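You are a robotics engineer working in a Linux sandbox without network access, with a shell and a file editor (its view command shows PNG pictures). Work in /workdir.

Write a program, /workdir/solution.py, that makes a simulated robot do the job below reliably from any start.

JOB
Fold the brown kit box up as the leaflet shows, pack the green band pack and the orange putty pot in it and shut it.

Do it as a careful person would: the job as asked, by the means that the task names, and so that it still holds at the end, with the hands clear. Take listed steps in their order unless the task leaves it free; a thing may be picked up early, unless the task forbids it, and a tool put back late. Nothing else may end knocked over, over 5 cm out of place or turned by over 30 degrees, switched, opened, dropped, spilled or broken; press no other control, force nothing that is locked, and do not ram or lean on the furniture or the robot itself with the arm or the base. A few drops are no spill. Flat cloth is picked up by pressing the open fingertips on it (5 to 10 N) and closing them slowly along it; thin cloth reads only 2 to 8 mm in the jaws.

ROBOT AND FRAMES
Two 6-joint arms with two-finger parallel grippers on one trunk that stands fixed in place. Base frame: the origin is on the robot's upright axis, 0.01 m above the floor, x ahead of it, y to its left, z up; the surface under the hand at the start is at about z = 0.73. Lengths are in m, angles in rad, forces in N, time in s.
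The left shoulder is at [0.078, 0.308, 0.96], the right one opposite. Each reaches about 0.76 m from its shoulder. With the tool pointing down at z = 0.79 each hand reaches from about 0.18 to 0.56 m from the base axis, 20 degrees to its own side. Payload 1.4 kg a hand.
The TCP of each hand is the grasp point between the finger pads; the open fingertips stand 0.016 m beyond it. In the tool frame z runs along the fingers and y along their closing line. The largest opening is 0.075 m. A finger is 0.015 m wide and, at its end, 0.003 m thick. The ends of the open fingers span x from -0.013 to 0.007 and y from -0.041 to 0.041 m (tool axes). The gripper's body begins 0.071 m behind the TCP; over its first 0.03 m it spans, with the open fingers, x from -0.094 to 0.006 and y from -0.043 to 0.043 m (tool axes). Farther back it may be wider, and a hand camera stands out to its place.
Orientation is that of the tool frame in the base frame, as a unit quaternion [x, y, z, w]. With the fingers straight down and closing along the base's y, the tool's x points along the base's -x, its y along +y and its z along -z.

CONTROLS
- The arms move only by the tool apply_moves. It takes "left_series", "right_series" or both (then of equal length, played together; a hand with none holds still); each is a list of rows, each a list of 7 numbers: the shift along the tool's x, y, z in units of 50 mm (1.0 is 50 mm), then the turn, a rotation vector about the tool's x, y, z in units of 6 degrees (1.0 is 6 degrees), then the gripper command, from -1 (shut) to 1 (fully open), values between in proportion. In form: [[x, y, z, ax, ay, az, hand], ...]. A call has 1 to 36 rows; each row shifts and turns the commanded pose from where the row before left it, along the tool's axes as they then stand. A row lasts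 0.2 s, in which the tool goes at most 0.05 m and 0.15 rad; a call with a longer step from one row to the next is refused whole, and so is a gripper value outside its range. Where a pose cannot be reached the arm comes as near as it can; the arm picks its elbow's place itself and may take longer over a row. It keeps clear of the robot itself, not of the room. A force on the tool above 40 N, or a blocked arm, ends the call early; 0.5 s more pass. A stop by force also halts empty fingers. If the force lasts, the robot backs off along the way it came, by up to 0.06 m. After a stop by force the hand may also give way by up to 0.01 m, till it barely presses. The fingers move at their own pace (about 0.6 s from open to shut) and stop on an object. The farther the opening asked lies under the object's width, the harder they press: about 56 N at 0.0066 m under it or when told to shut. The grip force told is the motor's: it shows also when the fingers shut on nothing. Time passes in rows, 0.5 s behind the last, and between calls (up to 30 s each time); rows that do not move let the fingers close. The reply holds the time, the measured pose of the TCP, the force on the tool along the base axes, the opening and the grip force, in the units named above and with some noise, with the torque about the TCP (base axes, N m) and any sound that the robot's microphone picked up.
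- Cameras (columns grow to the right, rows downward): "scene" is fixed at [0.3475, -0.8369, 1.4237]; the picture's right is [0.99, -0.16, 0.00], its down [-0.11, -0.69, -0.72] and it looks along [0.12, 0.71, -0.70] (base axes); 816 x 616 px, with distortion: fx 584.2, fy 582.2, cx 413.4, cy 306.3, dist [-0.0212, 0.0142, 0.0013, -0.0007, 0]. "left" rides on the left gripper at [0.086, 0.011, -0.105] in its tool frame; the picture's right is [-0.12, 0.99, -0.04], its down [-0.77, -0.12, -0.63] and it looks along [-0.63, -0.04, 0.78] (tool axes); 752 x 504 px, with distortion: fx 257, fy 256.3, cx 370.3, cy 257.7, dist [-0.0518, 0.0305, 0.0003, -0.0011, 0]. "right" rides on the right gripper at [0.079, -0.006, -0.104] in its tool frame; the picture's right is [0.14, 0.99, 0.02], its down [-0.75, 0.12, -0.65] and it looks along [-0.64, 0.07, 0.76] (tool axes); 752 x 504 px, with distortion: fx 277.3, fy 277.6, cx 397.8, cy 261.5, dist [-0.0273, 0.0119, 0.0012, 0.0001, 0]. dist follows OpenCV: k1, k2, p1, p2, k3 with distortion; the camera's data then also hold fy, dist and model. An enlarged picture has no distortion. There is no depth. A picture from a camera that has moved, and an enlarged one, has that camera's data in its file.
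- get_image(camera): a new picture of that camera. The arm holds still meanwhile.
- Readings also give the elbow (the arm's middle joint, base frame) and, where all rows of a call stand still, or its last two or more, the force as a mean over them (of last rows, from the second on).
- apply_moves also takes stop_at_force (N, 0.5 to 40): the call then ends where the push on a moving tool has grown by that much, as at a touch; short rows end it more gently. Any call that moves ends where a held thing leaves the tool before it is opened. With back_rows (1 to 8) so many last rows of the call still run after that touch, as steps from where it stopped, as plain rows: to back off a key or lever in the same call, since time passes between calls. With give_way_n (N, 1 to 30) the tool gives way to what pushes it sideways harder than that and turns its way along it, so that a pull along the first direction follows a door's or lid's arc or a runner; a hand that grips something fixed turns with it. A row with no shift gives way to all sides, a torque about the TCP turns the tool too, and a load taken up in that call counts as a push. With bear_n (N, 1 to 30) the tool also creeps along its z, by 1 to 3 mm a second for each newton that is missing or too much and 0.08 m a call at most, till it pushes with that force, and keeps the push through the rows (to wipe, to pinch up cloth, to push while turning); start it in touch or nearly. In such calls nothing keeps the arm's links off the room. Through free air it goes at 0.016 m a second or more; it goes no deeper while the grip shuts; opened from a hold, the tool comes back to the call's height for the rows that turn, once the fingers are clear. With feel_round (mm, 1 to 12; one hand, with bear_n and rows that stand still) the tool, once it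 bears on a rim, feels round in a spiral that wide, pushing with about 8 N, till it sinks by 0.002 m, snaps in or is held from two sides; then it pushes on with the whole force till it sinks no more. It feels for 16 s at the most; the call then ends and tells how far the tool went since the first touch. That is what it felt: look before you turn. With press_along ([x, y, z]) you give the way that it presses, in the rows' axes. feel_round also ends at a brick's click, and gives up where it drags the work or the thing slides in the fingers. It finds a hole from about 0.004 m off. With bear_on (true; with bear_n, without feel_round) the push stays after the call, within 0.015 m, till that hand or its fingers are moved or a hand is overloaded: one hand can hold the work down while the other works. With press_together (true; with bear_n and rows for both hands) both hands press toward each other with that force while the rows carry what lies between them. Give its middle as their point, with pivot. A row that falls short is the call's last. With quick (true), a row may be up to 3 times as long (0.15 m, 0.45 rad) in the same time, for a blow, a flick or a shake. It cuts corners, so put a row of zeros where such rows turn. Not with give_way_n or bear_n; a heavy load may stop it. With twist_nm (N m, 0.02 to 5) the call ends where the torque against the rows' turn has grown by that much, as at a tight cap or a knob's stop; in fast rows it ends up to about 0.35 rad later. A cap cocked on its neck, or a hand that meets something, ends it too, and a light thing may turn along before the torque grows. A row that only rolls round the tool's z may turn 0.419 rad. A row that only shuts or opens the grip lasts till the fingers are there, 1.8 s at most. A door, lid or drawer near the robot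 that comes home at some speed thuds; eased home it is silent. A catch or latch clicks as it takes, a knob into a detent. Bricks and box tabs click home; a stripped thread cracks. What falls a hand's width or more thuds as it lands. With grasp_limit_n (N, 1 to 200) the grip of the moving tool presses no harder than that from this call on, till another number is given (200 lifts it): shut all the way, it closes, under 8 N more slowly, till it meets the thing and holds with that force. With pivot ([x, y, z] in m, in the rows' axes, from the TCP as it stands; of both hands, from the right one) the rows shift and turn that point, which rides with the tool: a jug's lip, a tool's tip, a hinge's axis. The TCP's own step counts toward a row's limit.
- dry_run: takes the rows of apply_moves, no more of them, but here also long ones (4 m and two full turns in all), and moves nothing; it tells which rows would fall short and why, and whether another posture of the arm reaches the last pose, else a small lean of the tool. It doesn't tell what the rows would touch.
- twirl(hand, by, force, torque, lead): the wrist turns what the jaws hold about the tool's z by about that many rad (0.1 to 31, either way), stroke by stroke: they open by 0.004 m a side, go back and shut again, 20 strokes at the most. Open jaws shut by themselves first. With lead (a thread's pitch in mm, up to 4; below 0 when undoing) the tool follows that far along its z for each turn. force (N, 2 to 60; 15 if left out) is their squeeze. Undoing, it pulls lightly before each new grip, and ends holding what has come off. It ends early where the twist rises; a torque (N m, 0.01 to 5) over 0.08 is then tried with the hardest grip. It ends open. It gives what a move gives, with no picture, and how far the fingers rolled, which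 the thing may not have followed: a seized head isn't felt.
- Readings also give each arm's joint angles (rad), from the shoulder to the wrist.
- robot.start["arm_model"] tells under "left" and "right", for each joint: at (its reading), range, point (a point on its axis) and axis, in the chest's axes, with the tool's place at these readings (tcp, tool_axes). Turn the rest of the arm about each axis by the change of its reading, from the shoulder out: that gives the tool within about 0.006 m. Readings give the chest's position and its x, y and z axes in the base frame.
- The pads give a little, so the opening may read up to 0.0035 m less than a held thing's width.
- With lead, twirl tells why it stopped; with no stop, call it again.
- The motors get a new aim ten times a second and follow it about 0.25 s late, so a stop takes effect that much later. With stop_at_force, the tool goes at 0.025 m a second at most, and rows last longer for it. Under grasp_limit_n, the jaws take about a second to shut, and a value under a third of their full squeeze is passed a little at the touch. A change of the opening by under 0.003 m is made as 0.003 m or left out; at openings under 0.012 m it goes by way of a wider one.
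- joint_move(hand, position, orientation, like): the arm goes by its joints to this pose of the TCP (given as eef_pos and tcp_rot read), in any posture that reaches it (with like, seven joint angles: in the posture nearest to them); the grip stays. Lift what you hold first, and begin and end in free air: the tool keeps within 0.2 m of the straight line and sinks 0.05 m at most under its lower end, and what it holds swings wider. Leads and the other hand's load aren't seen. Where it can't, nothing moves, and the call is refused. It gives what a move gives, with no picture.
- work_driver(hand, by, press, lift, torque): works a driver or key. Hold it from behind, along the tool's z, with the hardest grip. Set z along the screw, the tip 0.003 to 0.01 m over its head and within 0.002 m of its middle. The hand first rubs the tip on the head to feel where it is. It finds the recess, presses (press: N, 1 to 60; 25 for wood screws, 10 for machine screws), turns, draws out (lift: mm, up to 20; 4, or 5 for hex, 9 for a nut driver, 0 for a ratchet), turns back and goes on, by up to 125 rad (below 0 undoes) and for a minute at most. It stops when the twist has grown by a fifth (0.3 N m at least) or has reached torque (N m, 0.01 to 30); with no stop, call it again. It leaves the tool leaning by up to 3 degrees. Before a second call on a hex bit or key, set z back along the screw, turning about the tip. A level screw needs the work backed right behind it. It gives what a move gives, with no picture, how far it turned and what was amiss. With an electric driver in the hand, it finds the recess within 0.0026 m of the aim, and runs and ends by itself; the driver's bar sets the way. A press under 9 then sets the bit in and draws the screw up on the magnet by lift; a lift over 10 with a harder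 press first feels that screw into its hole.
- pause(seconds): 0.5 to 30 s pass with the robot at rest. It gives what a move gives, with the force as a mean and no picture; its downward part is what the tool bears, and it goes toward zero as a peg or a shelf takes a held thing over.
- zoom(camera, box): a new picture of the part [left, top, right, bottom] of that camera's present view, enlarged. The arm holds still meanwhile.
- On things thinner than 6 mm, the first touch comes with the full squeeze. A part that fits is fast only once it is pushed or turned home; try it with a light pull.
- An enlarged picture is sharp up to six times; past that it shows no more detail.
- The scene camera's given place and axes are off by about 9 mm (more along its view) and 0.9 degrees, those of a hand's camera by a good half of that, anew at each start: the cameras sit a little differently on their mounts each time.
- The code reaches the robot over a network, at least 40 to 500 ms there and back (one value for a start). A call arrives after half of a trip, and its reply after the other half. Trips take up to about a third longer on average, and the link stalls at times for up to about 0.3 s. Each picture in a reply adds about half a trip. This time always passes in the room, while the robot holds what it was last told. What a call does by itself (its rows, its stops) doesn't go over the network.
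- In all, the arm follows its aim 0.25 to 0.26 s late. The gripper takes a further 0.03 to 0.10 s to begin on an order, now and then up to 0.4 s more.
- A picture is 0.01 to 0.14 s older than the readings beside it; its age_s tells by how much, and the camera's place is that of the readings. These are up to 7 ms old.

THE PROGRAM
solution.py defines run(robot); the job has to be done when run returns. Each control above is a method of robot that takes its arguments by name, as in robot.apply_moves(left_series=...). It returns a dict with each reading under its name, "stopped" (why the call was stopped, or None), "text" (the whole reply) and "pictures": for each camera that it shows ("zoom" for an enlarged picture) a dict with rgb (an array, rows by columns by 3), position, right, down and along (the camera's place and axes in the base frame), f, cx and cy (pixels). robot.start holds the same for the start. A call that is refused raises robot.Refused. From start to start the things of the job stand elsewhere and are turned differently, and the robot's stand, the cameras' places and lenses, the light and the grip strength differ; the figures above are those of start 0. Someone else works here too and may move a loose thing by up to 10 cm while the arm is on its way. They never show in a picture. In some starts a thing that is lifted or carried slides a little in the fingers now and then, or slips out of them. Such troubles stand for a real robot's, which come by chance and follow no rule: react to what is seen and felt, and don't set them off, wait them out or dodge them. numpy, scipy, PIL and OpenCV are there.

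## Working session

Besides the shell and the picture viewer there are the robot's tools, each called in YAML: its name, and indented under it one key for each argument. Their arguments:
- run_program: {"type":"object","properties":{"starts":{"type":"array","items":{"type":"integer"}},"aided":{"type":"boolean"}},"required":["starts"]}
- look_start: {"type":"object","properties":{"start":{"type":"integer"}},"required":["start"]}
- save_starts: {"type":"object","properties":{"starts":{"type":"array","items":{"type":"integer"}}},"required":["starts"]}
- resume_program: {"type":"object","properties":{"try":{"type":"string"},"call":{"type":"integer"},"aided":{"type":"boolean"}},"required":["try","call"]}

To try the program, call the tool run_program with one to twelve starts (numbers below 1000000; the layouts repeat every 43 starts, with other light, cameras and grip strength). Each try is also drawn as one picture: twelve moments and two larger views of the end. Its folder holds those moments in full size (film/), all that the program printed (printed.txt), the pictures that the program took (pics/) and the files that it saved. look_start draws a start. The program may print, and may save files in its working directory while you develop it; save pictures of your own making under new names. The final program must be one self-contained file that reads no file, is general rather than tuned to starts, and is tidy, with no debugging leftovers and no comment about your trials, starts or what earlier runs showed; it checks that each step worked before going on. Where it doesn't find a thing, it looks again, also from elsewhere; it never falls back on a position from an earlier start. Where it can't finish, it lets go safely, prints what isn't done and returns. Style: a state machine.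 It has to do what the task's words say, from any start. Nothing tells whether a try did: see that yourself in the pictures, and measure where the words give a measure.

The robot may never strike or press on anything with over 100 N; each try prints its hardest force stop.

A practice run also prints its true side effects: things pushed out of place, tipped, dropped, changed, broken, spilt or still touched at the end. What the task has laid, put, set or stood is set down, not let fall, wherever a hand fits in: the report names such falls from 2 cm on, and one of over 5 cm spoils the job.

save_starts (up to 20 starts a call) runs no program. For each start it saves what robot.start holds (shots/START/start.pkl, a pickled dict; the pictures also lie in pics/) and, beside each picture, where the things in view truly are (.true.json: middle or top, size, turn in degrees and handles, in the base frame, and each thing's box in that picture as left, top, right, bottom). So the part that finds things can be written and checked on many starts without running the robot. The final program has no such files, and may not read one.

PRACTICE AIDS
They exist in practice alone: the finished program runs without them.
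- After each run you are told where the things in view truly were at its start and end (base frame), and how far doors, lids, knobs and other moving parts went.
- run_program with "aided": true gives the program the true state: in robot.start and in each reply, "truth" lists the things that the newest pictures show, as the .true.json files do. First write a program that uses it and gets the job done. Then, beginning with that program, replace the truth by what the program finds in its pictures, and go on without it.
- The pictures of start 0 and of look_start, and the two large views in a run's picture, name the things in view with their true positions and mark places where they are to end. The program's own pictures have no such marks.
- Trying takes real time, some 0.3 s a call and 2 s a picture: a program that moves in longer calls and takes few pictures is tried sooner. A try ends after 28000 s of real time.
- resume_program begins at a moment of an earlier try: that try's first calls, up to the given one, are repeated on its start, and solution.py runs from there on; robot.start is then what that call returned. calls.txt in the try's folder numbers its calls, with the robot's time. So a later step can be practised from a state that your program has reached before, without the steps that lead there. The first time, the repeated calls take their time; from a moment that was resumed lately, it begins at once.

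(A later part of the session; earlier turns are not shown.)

View /workdir/runs/073_start0/film.png

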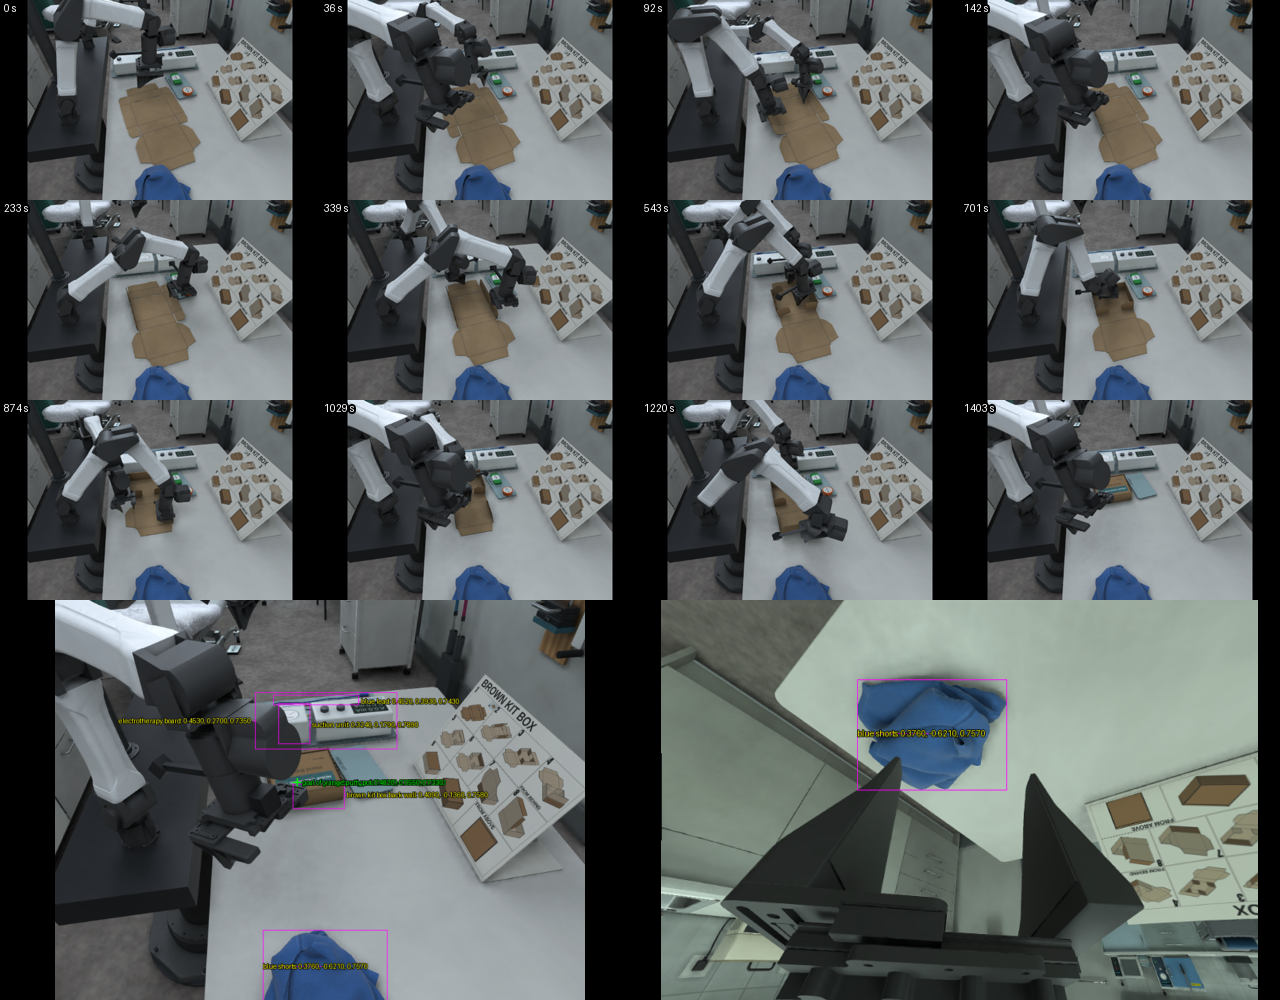

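```bash
cd /workdir; ./L 073:1 0 110; echo ...; ./L 073:1 | tail -42 | cut -c1-220
```

```text
/workdir/runs/073_start1
#21 item green 0.72 [558 31 757] 140 [562 32 764] 136.0 0
#21 item orang 1.0 [575 -97 757] -13 [577 -98 767] 116.0 0 CK
#21 Prise right far at-27 f1 p11 g47
#33 felt 2.4
#49 fit r 0.84 d [-4 1 0] -1 far=5~5/14 CK
#49 Prise right far at-27 f1 p12 g46
#51 fit r 0.83 d [-4 1 0] -1 far=6~4/14
#63 fit r 0.71 d [-7 -1 0] -1 far=41/50 CK
#63 Push right far at-15 f1 p10 g40
#67 fit l 0.81 d [-10 -1 -0] -1 far=45/50
#93 fit r 0.71 d [-2 3 0] -1 far=90/86 ffe=-0/-10 fbe=0/-10 CK
#94 roomiest 9.7 24 Grip left far at-33 f1 p-42 g0
#103 fit l 0.70 d [-4 2 0] -1 far=90/86 ffe=-0/-10 fbe=0/-10
#108 fit ls 0.66 d [6 7 4] -1 far=88/80 ffe=-0/-8 fbe=-0/-10
#108 roomiest 8.2 27 Prise right near at-27 f-1 p-26 g75
...
#765 TEXT None ['stops so far: 1']
#766 in hand 0.69 [-0.5 0.3 -0.4] [-0.2 6 0]
#767 fit r 0.40 d [-5 -4 7] -2 rim=89/82 inner=90/97 back=44/31 fw=100/88
#767 TROUBLE the box does not look as expected
#768 TEXT None ['stops so far: 1']
#768 roomiest 13.0 1 Put right 38,-2 y-0 l18 r-0 [24 70.3 15.2]
#769 TEXT None ['stops so far: 1']
#770 in hand 0.69 [-1.1 1.2 0.1] [-0.3 1.2 0.1]
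#771 fit r 0.41 d [-3 -4 7] -2 rim=89/82 inner=90/97 back=44/31 fw=100/88
#771 TROUBLE the box does not look as expected
#772 TEXT None ['stops so far: 1']
#772 roomiest 13.4 1 Put right 38,-2 y-1 l18 r0 [23.7 71.1 15.2]
#773 TEXT None ['stops so far: 1']
#774 in hand 0.67 [0.6 -0.3 -1.1] [-1.6 0.6 -0]
#775 fit r 0.40 d [-3 -4 7] -2 rim=89/82 inner=90/97 back=44/31 fw=100/88
#775 TROUBLE the box does not look as expected
#776 TEXT None ['stops so far: 1']
#776 roomiest 13.3 1 Put right 38,-2 y-1 l18 r-0 [23.3 70.7 15.4]
#777 TEXT None ['stops so far: 1']
#778 in hand 0.72 [0.4 -0.3 0.2] [0.6 0.4 0]
#779 fit r 0.39 d [-3 -4 7] -2 rim=89/82 inner=90/97 back=44/31 fw=100/88
#779 TROUBLE the box does not look as expected
#780 TEXT None ['stops so far: 1']
#780 roomiest 13.3 1 Put right 39,-1 y-0 l18 r-0 [21.9 71.3 16.1]
#781 TEXT None ['stops so far: 1']
#782 in hand 0.67 [-1 -0.2 -1.1] [-2.2 -0.1 0]
#783 fit r 0.38 d [-3 -4 7] -2 rim=89/82 inner=90/97 back=44/31 fw=100/88
#783 TROUBLE the box does not look as expected
#784 TEXT None ['stops so far: 1']
#784 roomiest 13.4 1 Put right 38,-2 y-1 l18 r-0 [24.3 70.7 15]
#785 TEXT None ['stops so far: 1']
#786 in hand 0.67 [2.1 -0.3 1.9] [0.6 2.2 0]
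#787 fit r 0.40 d [-4 -4 7] -2 rim=89/82 inner=90/97 back=44/31 fw=100/88
#787 TROUBLE the box does not look as expected
#788 TEXT None ['stops so far: 1']
#788 roomiest 11.2 2 Put right 36,-2 y13 l19 r-0 [28.7 70.4 12.8]
#789 TEXT None ['stops so far: 1']
#790 in hand 0.61 [2.3 0.1 2.3] [5.9 -0.2 0]
#791 fit r 0.38 d [-4 -1 7] -2 rim=89/82 inner=90/97 back=44/31 fw=100/88
#791 TROUBLE the box does not look as expected
#792 TEXT None ['stops so far: 1']
```

```bash
cd /workdir; ./L 073:1 110 766 | grep -v 'TEXT None' | cut -c1-170 | awk 'NR>1' | grep -v ' fit [lr] 0.[6-9].*/[0-9]*$' | head -130
```

```text
#112 fit l 0.67 d [-8 -1 4] 0 far=88/80 ffe=-0/-8 fbe=0/-10
#114 fit l 0.71 d [-8 -1 4] 0 far=88/80 ffe=-0/-8 fbe=0/-10
#122 felt 2.6
#125 fit r 0.74 d [-4 2 8] 0 far=88/80 ffe=-0/-8 fbe=0/-10
#127 fit r 0.73 d [-4 2 8] 0 far=87/80 ffe=-0/-8 fbe=0/-10
#133 felt 5.5
#139 fit r 0.75 d [-8 -1 4] -1 near=13~3/19 far=87/80 ffe=-0/-8 fbe=-0/-10 CK
#140 roomiest 17.4 1 Grip right far at-0 f1 p1 g0
#144 fit r 0.70 d [2 -0 4] -1 far=86/80 ffe=-0/-8 fbe=-0/-10
#146 fit r 0.61 d [2 -0 4] -1 far=86/80 ffe=-0/-8 fbe=-0/-10
#150 fit rs 0.75 d [-2 -2 4] 0 ffe=-0/-8 fbe=-0/-10
#150 Push right near at5 f-1 p-19 g55
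#153 fit l 0.68 d [-3 -3 3] 0 ffe=-0/-8 fbe=-0/-10
#160 felt 2.5
#163 fit r 0.74 d [-6 -2 2] -1 ffe=-0/-8 fbe=-0/-10
#176 fit r 0.64 d [-4 -0 2] -1 near=79/78 ffe=-0/-8 fbe=-0/-10 CK CK
#176 Tuck right far at0 f1 p6 t1 l-8 g40
#180 fit l 0.76 d [-6 -2 2] -1 ffe=-0/-8 fbe=-0/-10
#191 fit r 0.70 d [-3 -4 1] -1 ffe=-0/-8 fbe=-0/-10
#194 TROUBLE the fingers came down on the card
#206 fit lr 0.66 d [-2 -2 1] 0 far=86/68 ffe=-0/-7 fbe=-0/-7
#206 Tuck right far at0 f1 p3 t0 l-9 g40
#209 fit l 0.60 d [-3 -2 2] 0 far=86/68 ffe=-0/-7
#217 fit r 0.61 d [-2 -5 2] -1 far=86/68 ffe=-0/-7 fbe=-0/-7
#232 fit r 0.84 d [-3 -4 2] 0 ffe=-0/-7 fbe=-9/-9 CK
#232 Tuck right far at0 f1 p2 t2 l-5 g40
#234 fit r 0.77 d [-3 -5 3] -1 ffe=-0/-7
#249 fit r 0.89 d [-3 -5 3] 0 ffe=-0/-7 fbe=97/97 CK
#249 Tuck right near at0 f-1 p-2 t-0 l-9 g40
#253 fit l 0.91 d [-7 -0 3] 0 ffe=-0/-7
#255 fit l 0.92 d [-7 0 3] 0 ffe=-0/-7
#263 felt 2.5
#266 fit r 0.74 d [-5 1 3] 0 ffe=-0/-7
#281 fit r 0.87 d [-3 -2 3] 0 nbe=93/92 ffe=-0/-7 CK
#281 Tuck left far at0 f-1 p-10 t-19 l-2 g40
#295 fit l 0.69 d [-5 -0 4] 0 ffe=-0/-7
#308 fit l 0.86 d [-3 -1 4] 0 ffe=82/81 CK
#308 Tuck left near at0 f1 p21 t30 l-9 g40
#323 fit l 0.80 d [-2 -0 4] 1 nfe=81/79 CK CK
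#323 Prise left inner at-1 f1 p-1 g59
#349 fit l 0.79 d [-3 2 4] 1 front=1/1 rim=0~5/-0 inner=-1~5/-0 CK
#349 Prise left inner at-1 f1 p1 g51
#363 fit l 0.80 d [-3 0 4] 1 front=3/1 rim=7~5/13 inner=6~5/6 CK
#363 Push left inner at-1 f1 p-4 g40
#388 fit l 0.79 d [-3 0 4] 0 front=40/40 rim=23~5/23 inner=9~5/10 CK
#388 Clasp left inner at17 f1 p-6 g0
#388 Roll left inner at17 f1 p-6 g0
#408 A front=76 rim=47 inner=21 far=80 nfe=85 ffe=86
#417 A front=92 rim=44 inner=48 near=82 far=82 nfe=116 ffe=102
#429 TEXT stopped in row 1 (left hand): the held thing left the tool; the commanded pose is now the measured one ['stopped in row 1 (left hand): the held thing left the t
#430 TEXT stopped in row 5 (left hand): the held thing left the tool; the commanded pose is now the measured one ['stopped in row 5 (left hand): the held thing left the t
#432 A front=89 rim=43 inner=109 near=86 far=86 nfe=90 ffe=90
#435 A front=90 rim=49 inner=123 near=87 far=87 nfe=90 ffe=90
#438 fit r 0.64 d [-2 -3 2] 0 tilt1 
#440 fit r 0.61 d [-2 -3 2] 0 tilt1 
#447 roomiest 6.4 18
#450 A front=90 rim=59 inner=120
#454 A front=90 rim=67 inner=113
#458 fit l 0.74 d [-4 -4 4] 0  CK CK
#458 roomiest 18.7 1 Grip right near at-0 f1 p-0 g0
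#465 Prise right far wing at-3 f1 p11 g40
#489 fit r 0.89 d [-0 -6 5] -1 fw=11/12 CK
#489 Push right far wing at11 f1 p12 g47
#516 fit r 0.69 d [-3 -4 5] 0 fw=86/86 CK
#516 Push right far wing at-3 f1 p-3 g51
#526 felt -2.1
#543 fit r 0.90 d [-3 -4 6] 0 fw=99/99 CK
#543 Prise right near wing at-18 f-1 p-19 g62
#568 fit r 0.83 d [-1 -1 5] -1 nw=23/21 CK
#568 Push right near wing at-9 f-1 p-30 g54
#580 TEXT stopped in row 17 (left hand): the arm was blocked; the commanded pose is now the measured one ['stops so far: 1', 'stopped in row 17 (left hand): the arm was b
#580 TROUBLE a move was cut short
#588 Push right near wing at-1 f-1 p-7 g49
#612 fit r 0.81 d [-0 1 4] 0 nw=98/98 CK
#612 Prise right flap at-26 f-1 p14 g57
#625 fit r 0.73 d [-4 -3 5] 0 flap=13/14 CK
#625 Push right flap at1 f-1 p-2 g40
#648 fit r 0.74 d [-4 -2 5] 0 flap=80/82 CK CK
#649 roomiest 19.4 1 Grip right near at-0 f1 p-0 g0
#657 Prise right lid at3 f-1 p1 g70
#680 fit r 0.71 d [-4 -0 6] 0 lid=14/15 CK
#680 Poke right lid at-0 f-1 p-1 s-0.1 g0 Clamp left front at-25 f1 p-5 l1 g32
#697 A back=13 lid=51 flap=82
#700 A back=91 lid=26
#704 fit lr 0.78 d [-3 -1 8] 0 rim=89/82 inner=90/97 back=45/44 lid=22/24 CK CK
#707 item orang 1.0 [583 -102 753] 13 [577 -98 767] 116.0 0
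#707 item green 1.0 [561 37 758] 136 [562 32 764] 136.0 0
#707 roomiest 3.0 25 Take left green e180 t12 l23 a0 g75
#709 item green 1.0 [561 35 758] 135 [562 32 764] 136.0 0
#714 roomiest 12.2 1 Put left -23,4 y-105 l23 r-0 [43.1 16.6 12.5]
#716 in hand 0.94 [14.7 2.5 -1.7] [0.1 -3.1 -1.1]
#721 item green 0.81 [352 -46 743] 75 [358 -21 757] 77.0 0 CK
#724 item orang 0.64 [577 -106 764] -3 [578 -97 767] 116.0 0
#724 roomiest 10.2 6 Take right orang e23 t-29 l22 a0 g75
#726 item orang 1.0 [582 -106 763] 0 [578 -97 767] 116.0 0
#733 TROUBLE the jaws have missed the orange putty pot
#741 fit lr 0.73 d [-2 -1 7] 0 rim=89/82 inner=90/97
#743 item orang 0.39 [443 45 756] 8 [562 -122 768] 162.0 0
#745 item green 0.44 [336 8 756] -17 [358 -21 757] 77.0 0
#745 item orang 0.5 [560 -129 763] 11 [562 -122 768] 162.0 0
#748 item orang 0.97 [561 -117 762] 7 [562 -122 768] 162.0 0
#748 roomiest 8.9 4 Take right orang e13 t-33 l17 a0 g75
#752 item orang 0.97 [565 -129 762] 43 [562 -122 768] 162.0 0
#760 roomiest 13.1 1 Put right 38,-2 y-1 l18 r-0 [23.8 70.4 15.2]
#762 in hand 0.69 [-61.4 6.2 29.2] [-25.4 44.4 0.1]
#763 fit r 0.37 d [-2 -5 7] -2 rim=89/82 inner=90/97 back=44/31 fw=100/88
#763 TROUBLE the box does not look as expected
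#764 roomiest 13.4 1 Put right 38,-1 y-0 l18 r0 [23.2 71.9 15.4]
#766 in hand 0.69 [-0.5 0.3 -0.4] [-0.2 6 0]
```

```bash
cd /workdir; ls runs/073_start1/pics | tail -60 | tr '\n' ' '; cat dev.py | head -70; cat montage.py | head -30; sed -n '720,768p' runs/073_start1/calls.txt | cut -c1-100
```

```text
761_left.json 761_left.png 762_right.json 762_right.png 765_left.json 765_left.png 767_left.json 767_left.png 774_left.json 774_left.png 779_left.json 779_left.png 782_right.json 782_right.png 785_right.json 785_right.png 796_left.json 796_left.png 800_right.json 800_right.png 802_right.json 802_right.png 804_right.json 804_right.png 807_left.json 807_left.png 812_right.json 812_right.png 822_right.json 822_right.png 823_scene.json 823_scene.png 826_right.json 826_right.png 827_scene.json 827_scene.png 830_right.json 830_right.png 831_scene.json 831_scene.png 834_right.json 834_right.png 835_scene.json 835_scene.png 838_right.json 838_right.png 839_scene.json 839_scene.png 842_right.json 842_right.png 843_scene.json 843_scene.png 846_right.json 846_right.png 847_scene.json 847_scene.png 850_right.json 850_right.png 851_scene.json 851_scene.png import glob,pickle,sys,json,time,os
for f in sorted(glob.glob('/workdir/src/[a-z]_*.py')): exec(compile(open(f).read(),f,'exec'))
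np.set_printoptions(precision=2,suppress=True,linewidth=200)
def dbg(view,scale=1):
    im=view.rgb[...,::-1].copy();sk,miss,top,met=view.debug
    for p,f,m in zip(sk.pixels,sk.free,met):
        cv2.circle(im,tuple(int(round(x*16)) for x in p),20,((0,255,0) if f else (255,255,0)) if m else ((0,0,255) if f else (255,0,255)),-1,cv2.LINE_AA,4)
    return im
def tile(ims,cols=3,w=600,out='/workdir/tmp/m.png'):
    h=max(int(i.shape[0]*w/i.shape[1]) for i in ims);rows=(len(ims)+cols-1)//cols;M=np.zeros((rows*h,cols*w,3),'u1')
    for k,i in enumerate(ims):
        i=cv2.resize(i,(w,int(i.shape[0]*w/i.shape[1])),interpolation=cv2.INTER_AREA);M[k//cols*h:k//cols*h+i.shape[0],k%cols*w:k%cols*w+w]=i
    cv2.imwrite(out,M)
def vset(d):
    v=View.__new__(View);d=dict(d);v.rgb=cv2.imdecode(d.pop('jpg'),1);v.hidden=cv2.imdecode(d.pop('hid'),0);v.__dict__.update(d);v.smooth=cv2.GaussianBlur(v.rgb.astype(np.float32),(0,0),0.8)+8;return v
def loadfit(f):
    d=pickle.load(open(f,'rb'));b=Belief.__new__(Belief);b.__dict__.update(d['belief']);return b,[vset(v) for v in d['views']],d
class _U(pickle.Unpickler):
    def persistent_load(s,p): return None if p[0]=='robot' else vset(p[1]) if p[0]=='view' else globals()[p[1]]
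def loadck(f): return _U(open(f,'rb')).load()[0]
log=print
import sys
from PIL import Image, ImageDraw
def montage(files,out,cols=3,w=640,labels=None):
    ims=[Image.open(f).convert('RGB') if isinstance(f,str) else f for f in files]
    h=int(w*ims[0].height/ims[0].width)
    rows=(len(ims)+cols-1)//cols
    M=Image.new('RGB',(cols*w,rows*h))
    for i,im in enumerate(ims):
        im=im.resize((w,h),Image.LANCZOS)
        d=ImageDraw.Draw(im); d.text((3,3),labels[i] if labels else (files[i][-40:] if isinstance(files[i],str) else str(i)),fill=(255,255,0))
        M.paste(im,((i%cols)*w,(i//cols)*h))
    M.save(out)
if __name__=='__main__':
    montage(sys.argv[4:],sys.argv[1],int(sys.argv[2]),int(sys.argv[3]))
720 1629.9 s apply_moves
721 1630.3 s get_image
722 1638.7 s apply_moves
723 1644.7 s apply_moves
724 1645.1 s get_image
725 1648.1 s apply_moves
726 1648.5 s get_image
727 1651.5 s apply_moves
728 1652.5 s apply_moves
729 1653.8 s apply_moves
730 1654.9 s apply_moves
731 1655.9 s apply_moves
732 1657.0 s apply_moves
733 1660.7 s apply_moves
734 1663.6 s apply_moves
735 1671.7 s apply_moves
736 1679.7 s apply_moves
737 1680.1 s get_image
738 1688.2 s apply_moves
739 1697.5 s apply_moves
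740 1700.2 s apply_moves
741 1700.5 s get_image
742 1703.6 s apply_moves
743 1704.0 s get_image
744 1708.0 s apply_moves
745 1708.3 s get_image
746 1714.8 s apply_moves
747 1722.2 s apply_moves
748 1722.5 s get_image
749 1730.2 s apply_moves
750 1739.3 s apply_moves
751 1740.8 s apply_moves
752 1741.2 s get_image
753 1744.4 s apply_moves
754 1745.5 s apply_moves
755 1746.9 s apply_moves
756 1748.1 s apply_moves
757 1749.2 s apply_moves
758 1750.3 s apply_moves
759 1753.3 s apply_moves
760 1754.8 s apply_moves
761 1758.2 s apply_moves
762 1758.6 s get_image
763 1759.3 s get_image
764 1762.0 s apply_moves
765 1763.9 s apply_moves
766 1764.3 s get_image
767 1765.0 s get_image
768 1767.7 s apply_moves
```

```bash
cd /workdir; rm -f tmp/m.png; P=runs/073_start1/pics; python3 montage.py tmp/m.png 3 560 $P/774_left.png $P/779_left.png $P/782_right.png $P/785_right.png $P/796_left.png $P/804_right.png $P/812_right.png $P/822_right.png $P/823_scene.png; ./L 073:1 724 762 -v | cut -c1-200
```

```text
/workdir/runs/073_start1
#724 item orang 0.64 [577 -106 764] -3 [578 -97 767] 116.0 0
#724 roomiest 10.2 6 Take right orang e23 t-29 l22 a0 g75
#725 TEXT None ['stops so far: 1']
#726 item orang 1.0 [582 -106 763] 0 [578 -97 767] 116.0 0
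#727 TEXT None ['stops so far: 1']
#728 TEXT None ['stops so far: 1']
#729 TEXT None ['stops so far: 1']
#730 TEXT None ['stops so far: 1']
#731 TEXT None ['stops so far: 1']
#732 TEXT None ['stops so far: 1']
#732 t1657.0 right tip [196.3 -82.8 10] lag [7.8 -3 4.1] F [-5.8 -2.4 7.3] gap 74.9 0.1 tilt [-21 2.3]
#733 TEXT None ['stops so far: 1']
#733 t1660.7 right tip [210.6 -82.1 12.2] lag [14.1 0.7 -0.1] F [8 2.7 3.4] gap 48.6 11.9 tilt [-21.9 2.4]
#733 TROUBLE the jaws have missed the orange putty pot
#734 TEXT None ['stops so far: 1']
#735 TEXT None ['stops so far: 1']
#736 TEXT None ['stops so far: 1']
#738 TEXT None ['stops so far: 1']
#739 TEXT None ['stops so far: 1']
#740 TEXT None ['stops so far: 1']
#741 fit lr 0.73 [388 -37] 3 d [-2 -1 7] 0 rim=89/82 inner=90/97
#742 TEXT None ['stops so far: 1']
#743 item orang 0.39 [443 45 756] 8 [562 -122 768] 162.0 0
#744 TEXT None ['stops so far: 1']
#745 item green 0.44 [336 8 756] -17 [358 -21 757] 77.0 0
#745 item orang 0.5 [560 -129 763] 11 [562 -122 768] 162.0 0
#746 TEXT None ['stops so far: 1']
#747 TEXT None ['stops so far: 1']
#748 item orang 0.97 [561 -117 762] 7 [562 -122 768] 162.0 0
#748 roomiest 8.9 4 Take right orang e13 t-33 l17 a0 g75
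#749 TEXT None ['stops so far: 1']
#750 TEXT None ['stops so far: 1']
#751 TEXT None ['stops so far: 1']
#752 item orang 0.97 [565 -129 762] 43 [562 -122 768] 162.0 0
#753 TEXT None ['stops so far: 1']
#754 TEXT None ['stops so far: 1']
#755 TEXT None ['stops so far: 1']
#756 TEXT None ['stops so far: 1']
#757 TEXT None ['stops so far: 1']
#758 TEXT None ['stops so far: 1']
#758 t1750.3 right tip [176 -102.9 8.6] lag [7.4 -3.1 2.8] F [-9.4 -3.6 8.1] gap 74.5 0.0 tilt [-15.5 -6.6]
#759 TEXT None ['stops so far: 1']
#759 t1753.3 right tip [185.5 -100 10.1] lag [9.2 2.9 -0.8] F [4.3 1.5 5.4] gap 52.8 9.7 tilt [-15.5 -6.9]
#760 TEXT None ['stops so far: 1'] CK
#760 roomiest 13.1 1 Put right 38,-2 y-1 l18 r-0 [23.8 70.4 15.2]
#761 TEXT None ['stops so far: 1']
#762 in hand 0.69 [-61.4 6.2 29.2] [-25.4 44.4 0.1]
```

View /workdir/tmp/m.png

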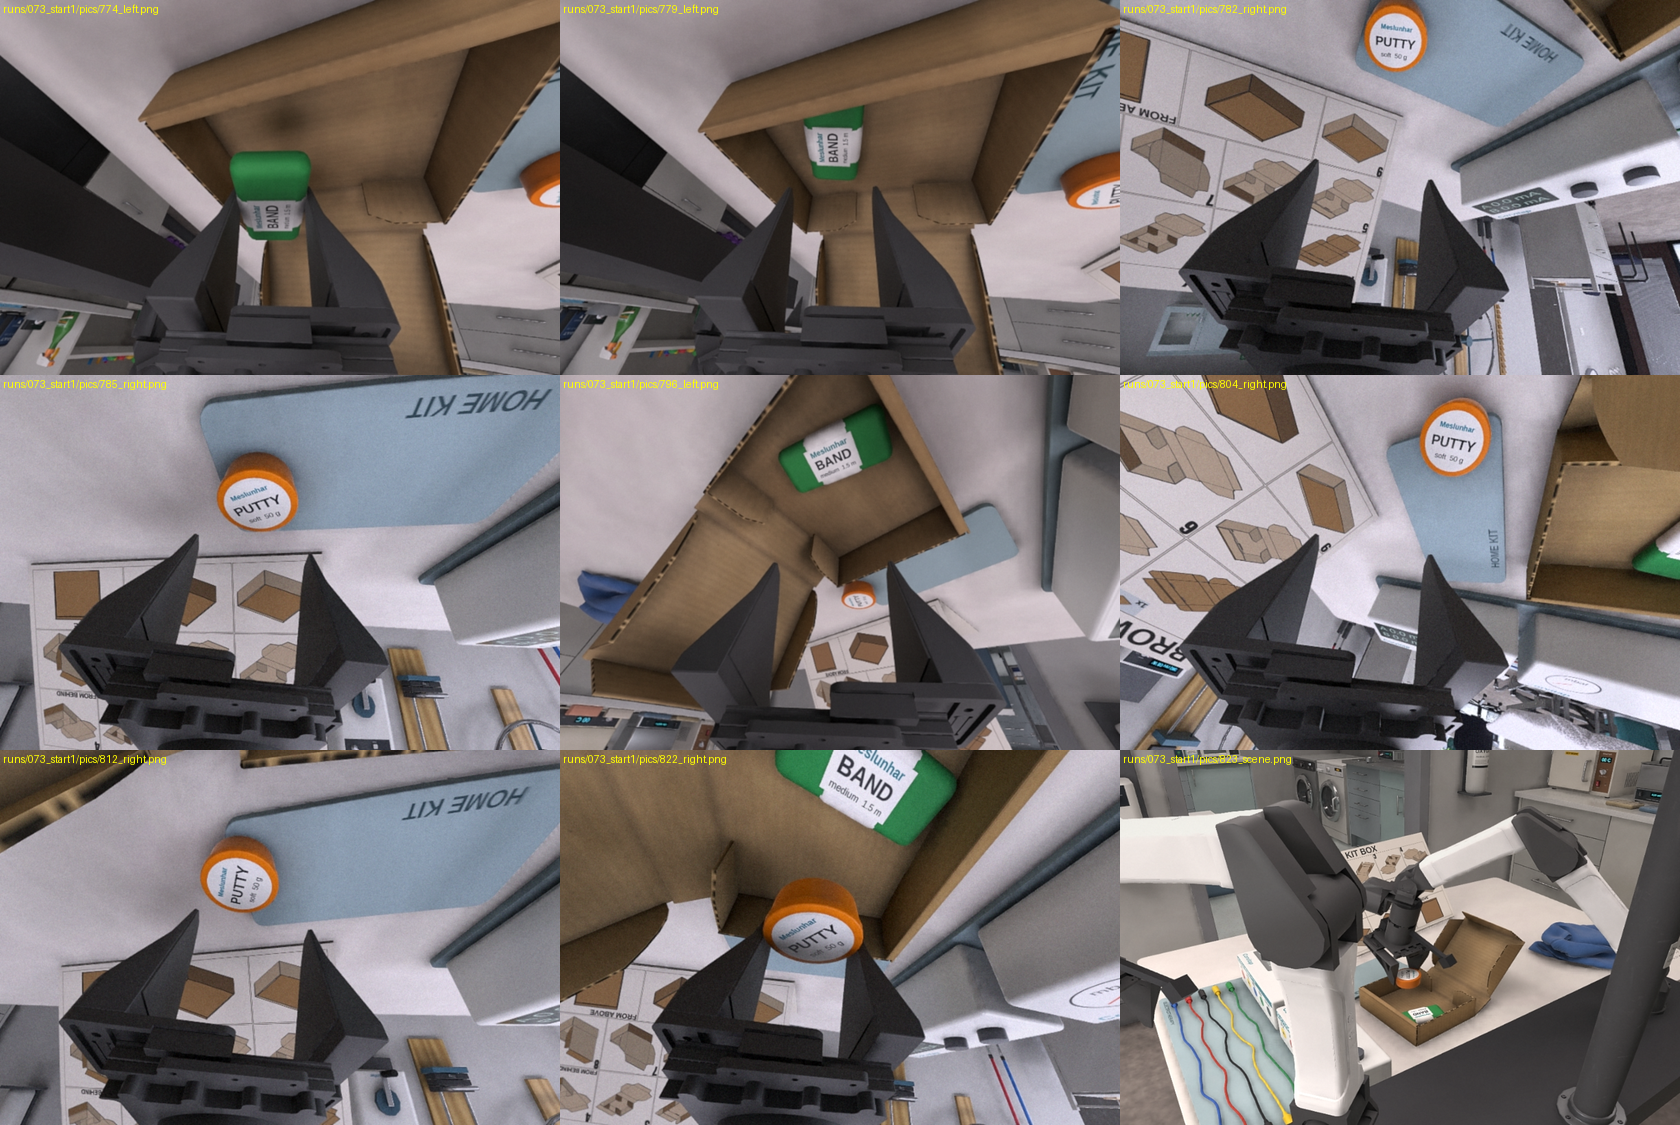

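```bash
cd /workdir; rm -f tmp/m.png; P=runs/073_start1/pics; ls runs/073_start1/film; python3 montage.py tmp/m.png 3 560 $P/800_right.png $P/802_right.png $P/807_left.png $(ls runs/073_start1/film/* | tail -4 | head -3); ./L 073:0 619 652 -v | cut -c1-200 | grep -v TEXT; cat exp/harness.py
```

```text
00_0s.png
01_51s.png
02_154s.png
03_254s.png
04_396s.png
05_617s.png
06_947s.png
07_1172s.png
08_1454s.png
09_1739s.png
10_1788s.png
11_1803s.png
/workdir/runs/073_start0
#619 item orang 0.97 [577 -103 739] 17 [591 -101 752] 96.0 0
#619 item green 1.0 [542 26 737] 93 [556 26 749] 94.0 0
#619 roomiest -0.8 21 Take right green e0 t-2 l36 a-2 g69 ['0:-1 p1-3']
#622 item green 1.0 [554 20 747] 93 [556 26 749] 94.0 0
#627 t1278.6 right tip [182.8 80.2 17.2] lag [-2.1 1.5 3.9] F [2.9 -0 6.6] gap 69.2 0.0 tilt [-4.3 -33.5]
#628 t1281.5 right tip [182.9 81.7 21.4] lag [0.1 1.4 1.8] F [-9.6 -4 1.1] gap 45.2 11.9 tilt [-4.4 -33.8] CK629
#629 roomiest 12.4 2 Put right 29,-6 y-65 l34 r0 [19.4 13 14.2]
#632 in hand 1.0 [-4.9 -0.6 -3] [1.9 0.5 1.2]
#632 fit r 0.78 [379 -63] 4 d [-13 -1 3] 0 rim=89/85 inner=89/94
#635 t1299.4 right tip [30.3 -9.9 10.6] lag [-2.8 1.5 3.6] F [-3.3 -1.5 7.2] gap 45.2 11.4 tilt [-13.5 28.5]
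#637 item green 0.5 [406 -66 736] 121 [416 -62 742] -59.0 0
#639 item orang 1.0 [598 -100 739] -3 [591 -101 752] 95.0 0
#639 item green 0.69 [407 -61 736] 121 [416 -62 742] -59.0 0 CK
#641 item orang 0.56 [582 -105 743] 4 [591 -101 752] 95.0 0
#643 item orang 0.81 [585 -101 743] 0 [591 -101 752] 95.0 0
#643 roomiest 8.2 6 Take right orang e20 t-18 l22 a0 g75
#645 item orang 1.0 [594 -107 740] 5 [591 -101 752] 95.0 0
#649 t1324.1 right tip [212.2 -54.8 11.5] lag [-1.5 2.3 4.8] F [5.2 1.2 6.6] gap 74.9 0.0 tilt [-21.7 -3.1]
#650 t1326.8 right tip [212.4 -52.6 14.9] lag [0.2 2.3 1.1] F [7.8 2.6 0.9] gap 54.3 11.3 tilt [-22.2 -3.4] CK651
#651 roomiest 6.1 7 Put right -37,-5 y21 l13 r1 [26.1 63.3 6.1]


import pickle, os, time, traceback, copy, base64
np.set_printoptions(precision=1,suppress=True,linewidth=200)
VERB=1;SHOW=None
_log=open('log.txt','w');_N=[0];_T={}
def log(*a): print(f'#{_N[0]}',*a,file=_log,flush=True)
_NAMES={'right side':'near','left side':'far','back wall':'back','front wall':'front','wall top':'rim','inner wall':'inner','lid':'lid','lid flap':'flap','right lid wing':'near wing','left lid wing':'far wing','right back ear':'near back ear','left back ear':'far back ear','right front ear':'near front ear','left front ear':'far front ear','brown kit box':'B'}
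def _short(n): return ''.join(w[0] for w in n.split()) if ' ' in n else n
_S={}
def _new(n,v):
    if abs(_S.get(n,0)-v)>2: _S[n]=v;return True
def _truth(r):
    T={}
    for t in r.get('truth') or []:
        n=t['name'].replace('brown kit box ','');T[_NAMES.get(n,n)]=t
    return T
_call=Rig.call
def call(self,control,**a):
    r=_call(self,control,**a);_N[0]+=1
    if control in('get_image','zoom'): _T.update(_truth(r))
    elif control!='dry_run':
        ex=[l for l in r['text'].split('\n') if not l.startswith(('left_','right_','time_s','chest','left joints','right joints'))]
        if ex or r['stopped']: log('TEXT',r['stopped'],ex)
    return r
Rig.call=call
def where(self,*hands):
    Bi=inverse(self.belief.box)
    for h in hands: log(f't{self.reply["time_s"]}',h,'tip',apply(Bi@self.pose(h),TIP)*1000,'lag',Bi[:3,:3]@self.lag(h)*1000,'F',Bi[:3,:3]@self.reply[h+'_ft_force'],'gap',round(self.gap(h)*1000,1),self.reply[h+'_gripper_force'],'tilt',np.degrees((Bi@self.pose(h))[:2,2]*-1))
Rig.where=where
def _vget(self):
    d={k:v for k,v in self.__dict__.items() if k not in('smooth','debug','rgb','hidden','contrast')}
    d['jpg']=cv2.imencode('.jpg',self.rgb,[cv2.IMWRITE_JPEG_QUALITY,96,cv2.IMWRITE_JPEG_SAMPLING_FACTOR,cv2.IMWRITE_JPEG_SAMPLING_FACTOR_444])[1];d['hid']=cv2.imencode('.png',self.hidden)[1];return d
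def _vset(d):
    v=View.__new__(View);d=dict(d);v.rgb=cv2.imdecode(d.pop('jpg'),1);v.hidden=cv2.imdecode(d.pop('hid'),0);v.__dict__.update(d);v.smooth=cv2.GaussianBlur(v.rgb.astype(np.float32),(0,0),0.8)+8;return v
def report(belief,views,folds,share,found):
    pickle.dump(dict(belief=copy.deepcopy(belief.__dict__),views=[_vget(v) for v in views],truth=dict(_T),folds=folds),open(f'fit{_N[0]:03d}.pkl','wb'))
    A=found.angles
    s=' '.join(f"{_short(n)}={A[n]:.0f}"+(f"~{found.doubt(n):.0f}" if found.doubt(n)>3 else '')+(f"/{_T[n]['now']:.0f}" if n in _T else '') for n in HINGES if n in folds or n in _T and abs(A[n]-_T[n]['now'])>4)
    b=_T.get('B')
    log('fit',''.join(v.name[0] for v in views),f'{share:.2f}',(found.box[:2,3]*1000).round(0),f'{found.yaw:.0f}',*(['d',((found.box[:3,3]-b['centre'])*1000).round(0),round((found.yaw-b['yaw'])%360-180),f"tilt{b['tilt']}" if b['tilt'] else ''] if b else []),s)
    _T.clear()
def report_item(item,pose,share):
    t=_T.get(item.name)
    if pose is not None: log('item',item.name[:5],round(share,2),(pose[:3,3]*1000).round(),round(bearing_of(pose[:3,0])),*([np.array(t['centre'])*1000,t['yaw'],t.get('tilt')] if t else []))
def checkpoint(g,state):
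    g.state=state and state.__name__;g.__dict__.pop('survey',0);save(g,g.state)
    if g.state==globals().get('UNTIL',0): raise SystemExit
class _P(pickle.Pickler):
    def persistent_id(s,o):
        if o is _ROBOT[0]: return ('robot',)
        if isinstance(o,View): return ('view',_vget(o))
        if isinstance(o,type) and globals().get(o.__name__) is o and o.__module__==__name__: return ('cls',o.__name__)
class _U(pickle.Unpickler):
    def persistent_load(s,p): return _ROBOT[0] if p[0]=='robot' else _vset(p[1]) if p[0]=='view' else globals()[p[1]]
_ROBOT=[None]
def save(obj,tag=''):
    with open(f'ck{_N[0]:03d}.pkl','wb') as f: _P(f).dump((obj,_N[0]))
    log('CK',tag,f't{obj.reply["time_s"]:.0f}')
def restore(robot,path):
    _ROBOT[0]=robot;obj,_N[0]=_U(open('/workdir/runs/'+path,'rb')).load();return obj
def run(robot):
    _ROBOT[0]=robot
    try: main(robot)
    except SystemExit: pass
    except Exception: log(traceback.format_exc())
def main(robot):
    if 'FAKE' in globals() or not CK: g=Job(robot)
    else:
        g=restore(robot,CK);g.call('pause',seconds=.5);g.survey=getattr(g,g.state)
    g.run()
def ang(g,*cams):
    if not VERB: return
    for c in cams: g.call('get_image',camera=c)
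    s=' '.join(f"{_short(n)}={_T[n]['now']:.1f}" for n in HINGES if n in _T and _new(n,_T[n]['now']));_T.clear();log(f't{g.reply["time_s"]}',s)
def fine(g,cam,*names):
    g.call('get_image',camera=cam);log('A',*(f"{_short(n)}={_T[n]['now']:.0f}" for n in names or FRONT+('near','far') if n in _T));_T.clear()
_REH=[0];_ri=Rehearsal.__init__
def _rinit(*a):
    _REH[0]=1
    try: _ri(*a)
    finally: _REH[0]=0
Rehearsal.__init__=_rinit
def log_team(teams):
    if not _REH[0] or 'FAKE' in globals() and teams and teams[0].room<0: log('rehearsed' if _REH[0] else 'roomiest', *(teams and (round(teams[0].room * 1000, 1), round(teams[0].cost * 1000), *teams[0].plans, *[why(o) for o in teams[0].options if teams[0].room < 0])))
def why(o):
    out=[]
    for k,(sp,pose,gap,an,*c) in enumerate(o.family[2](o.plan)):
        r=sp.rooms(pose,gap,an).min();i,j=np.unravel_index(sp.last.argmin(),sp.last.shape);q,m=sp.reach(pose);m=m.min();mc=min([sp.reach(x)[1].min()+.004 for x in c]+[1])
        if min(r,mc)<.003: out.append(f"{k}:{min(r,mc)*1000:.0f} "+('cmd' if mc<r else f'q{np.degrees(q).round()}' if m<=r else f"p{i}-{(list(PANELS)+list('P0123456789abcdefghijklmnopqrstuvwxyz'*9))[j]}" if sp.last.min()<=r else 'table'))
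    return out
```

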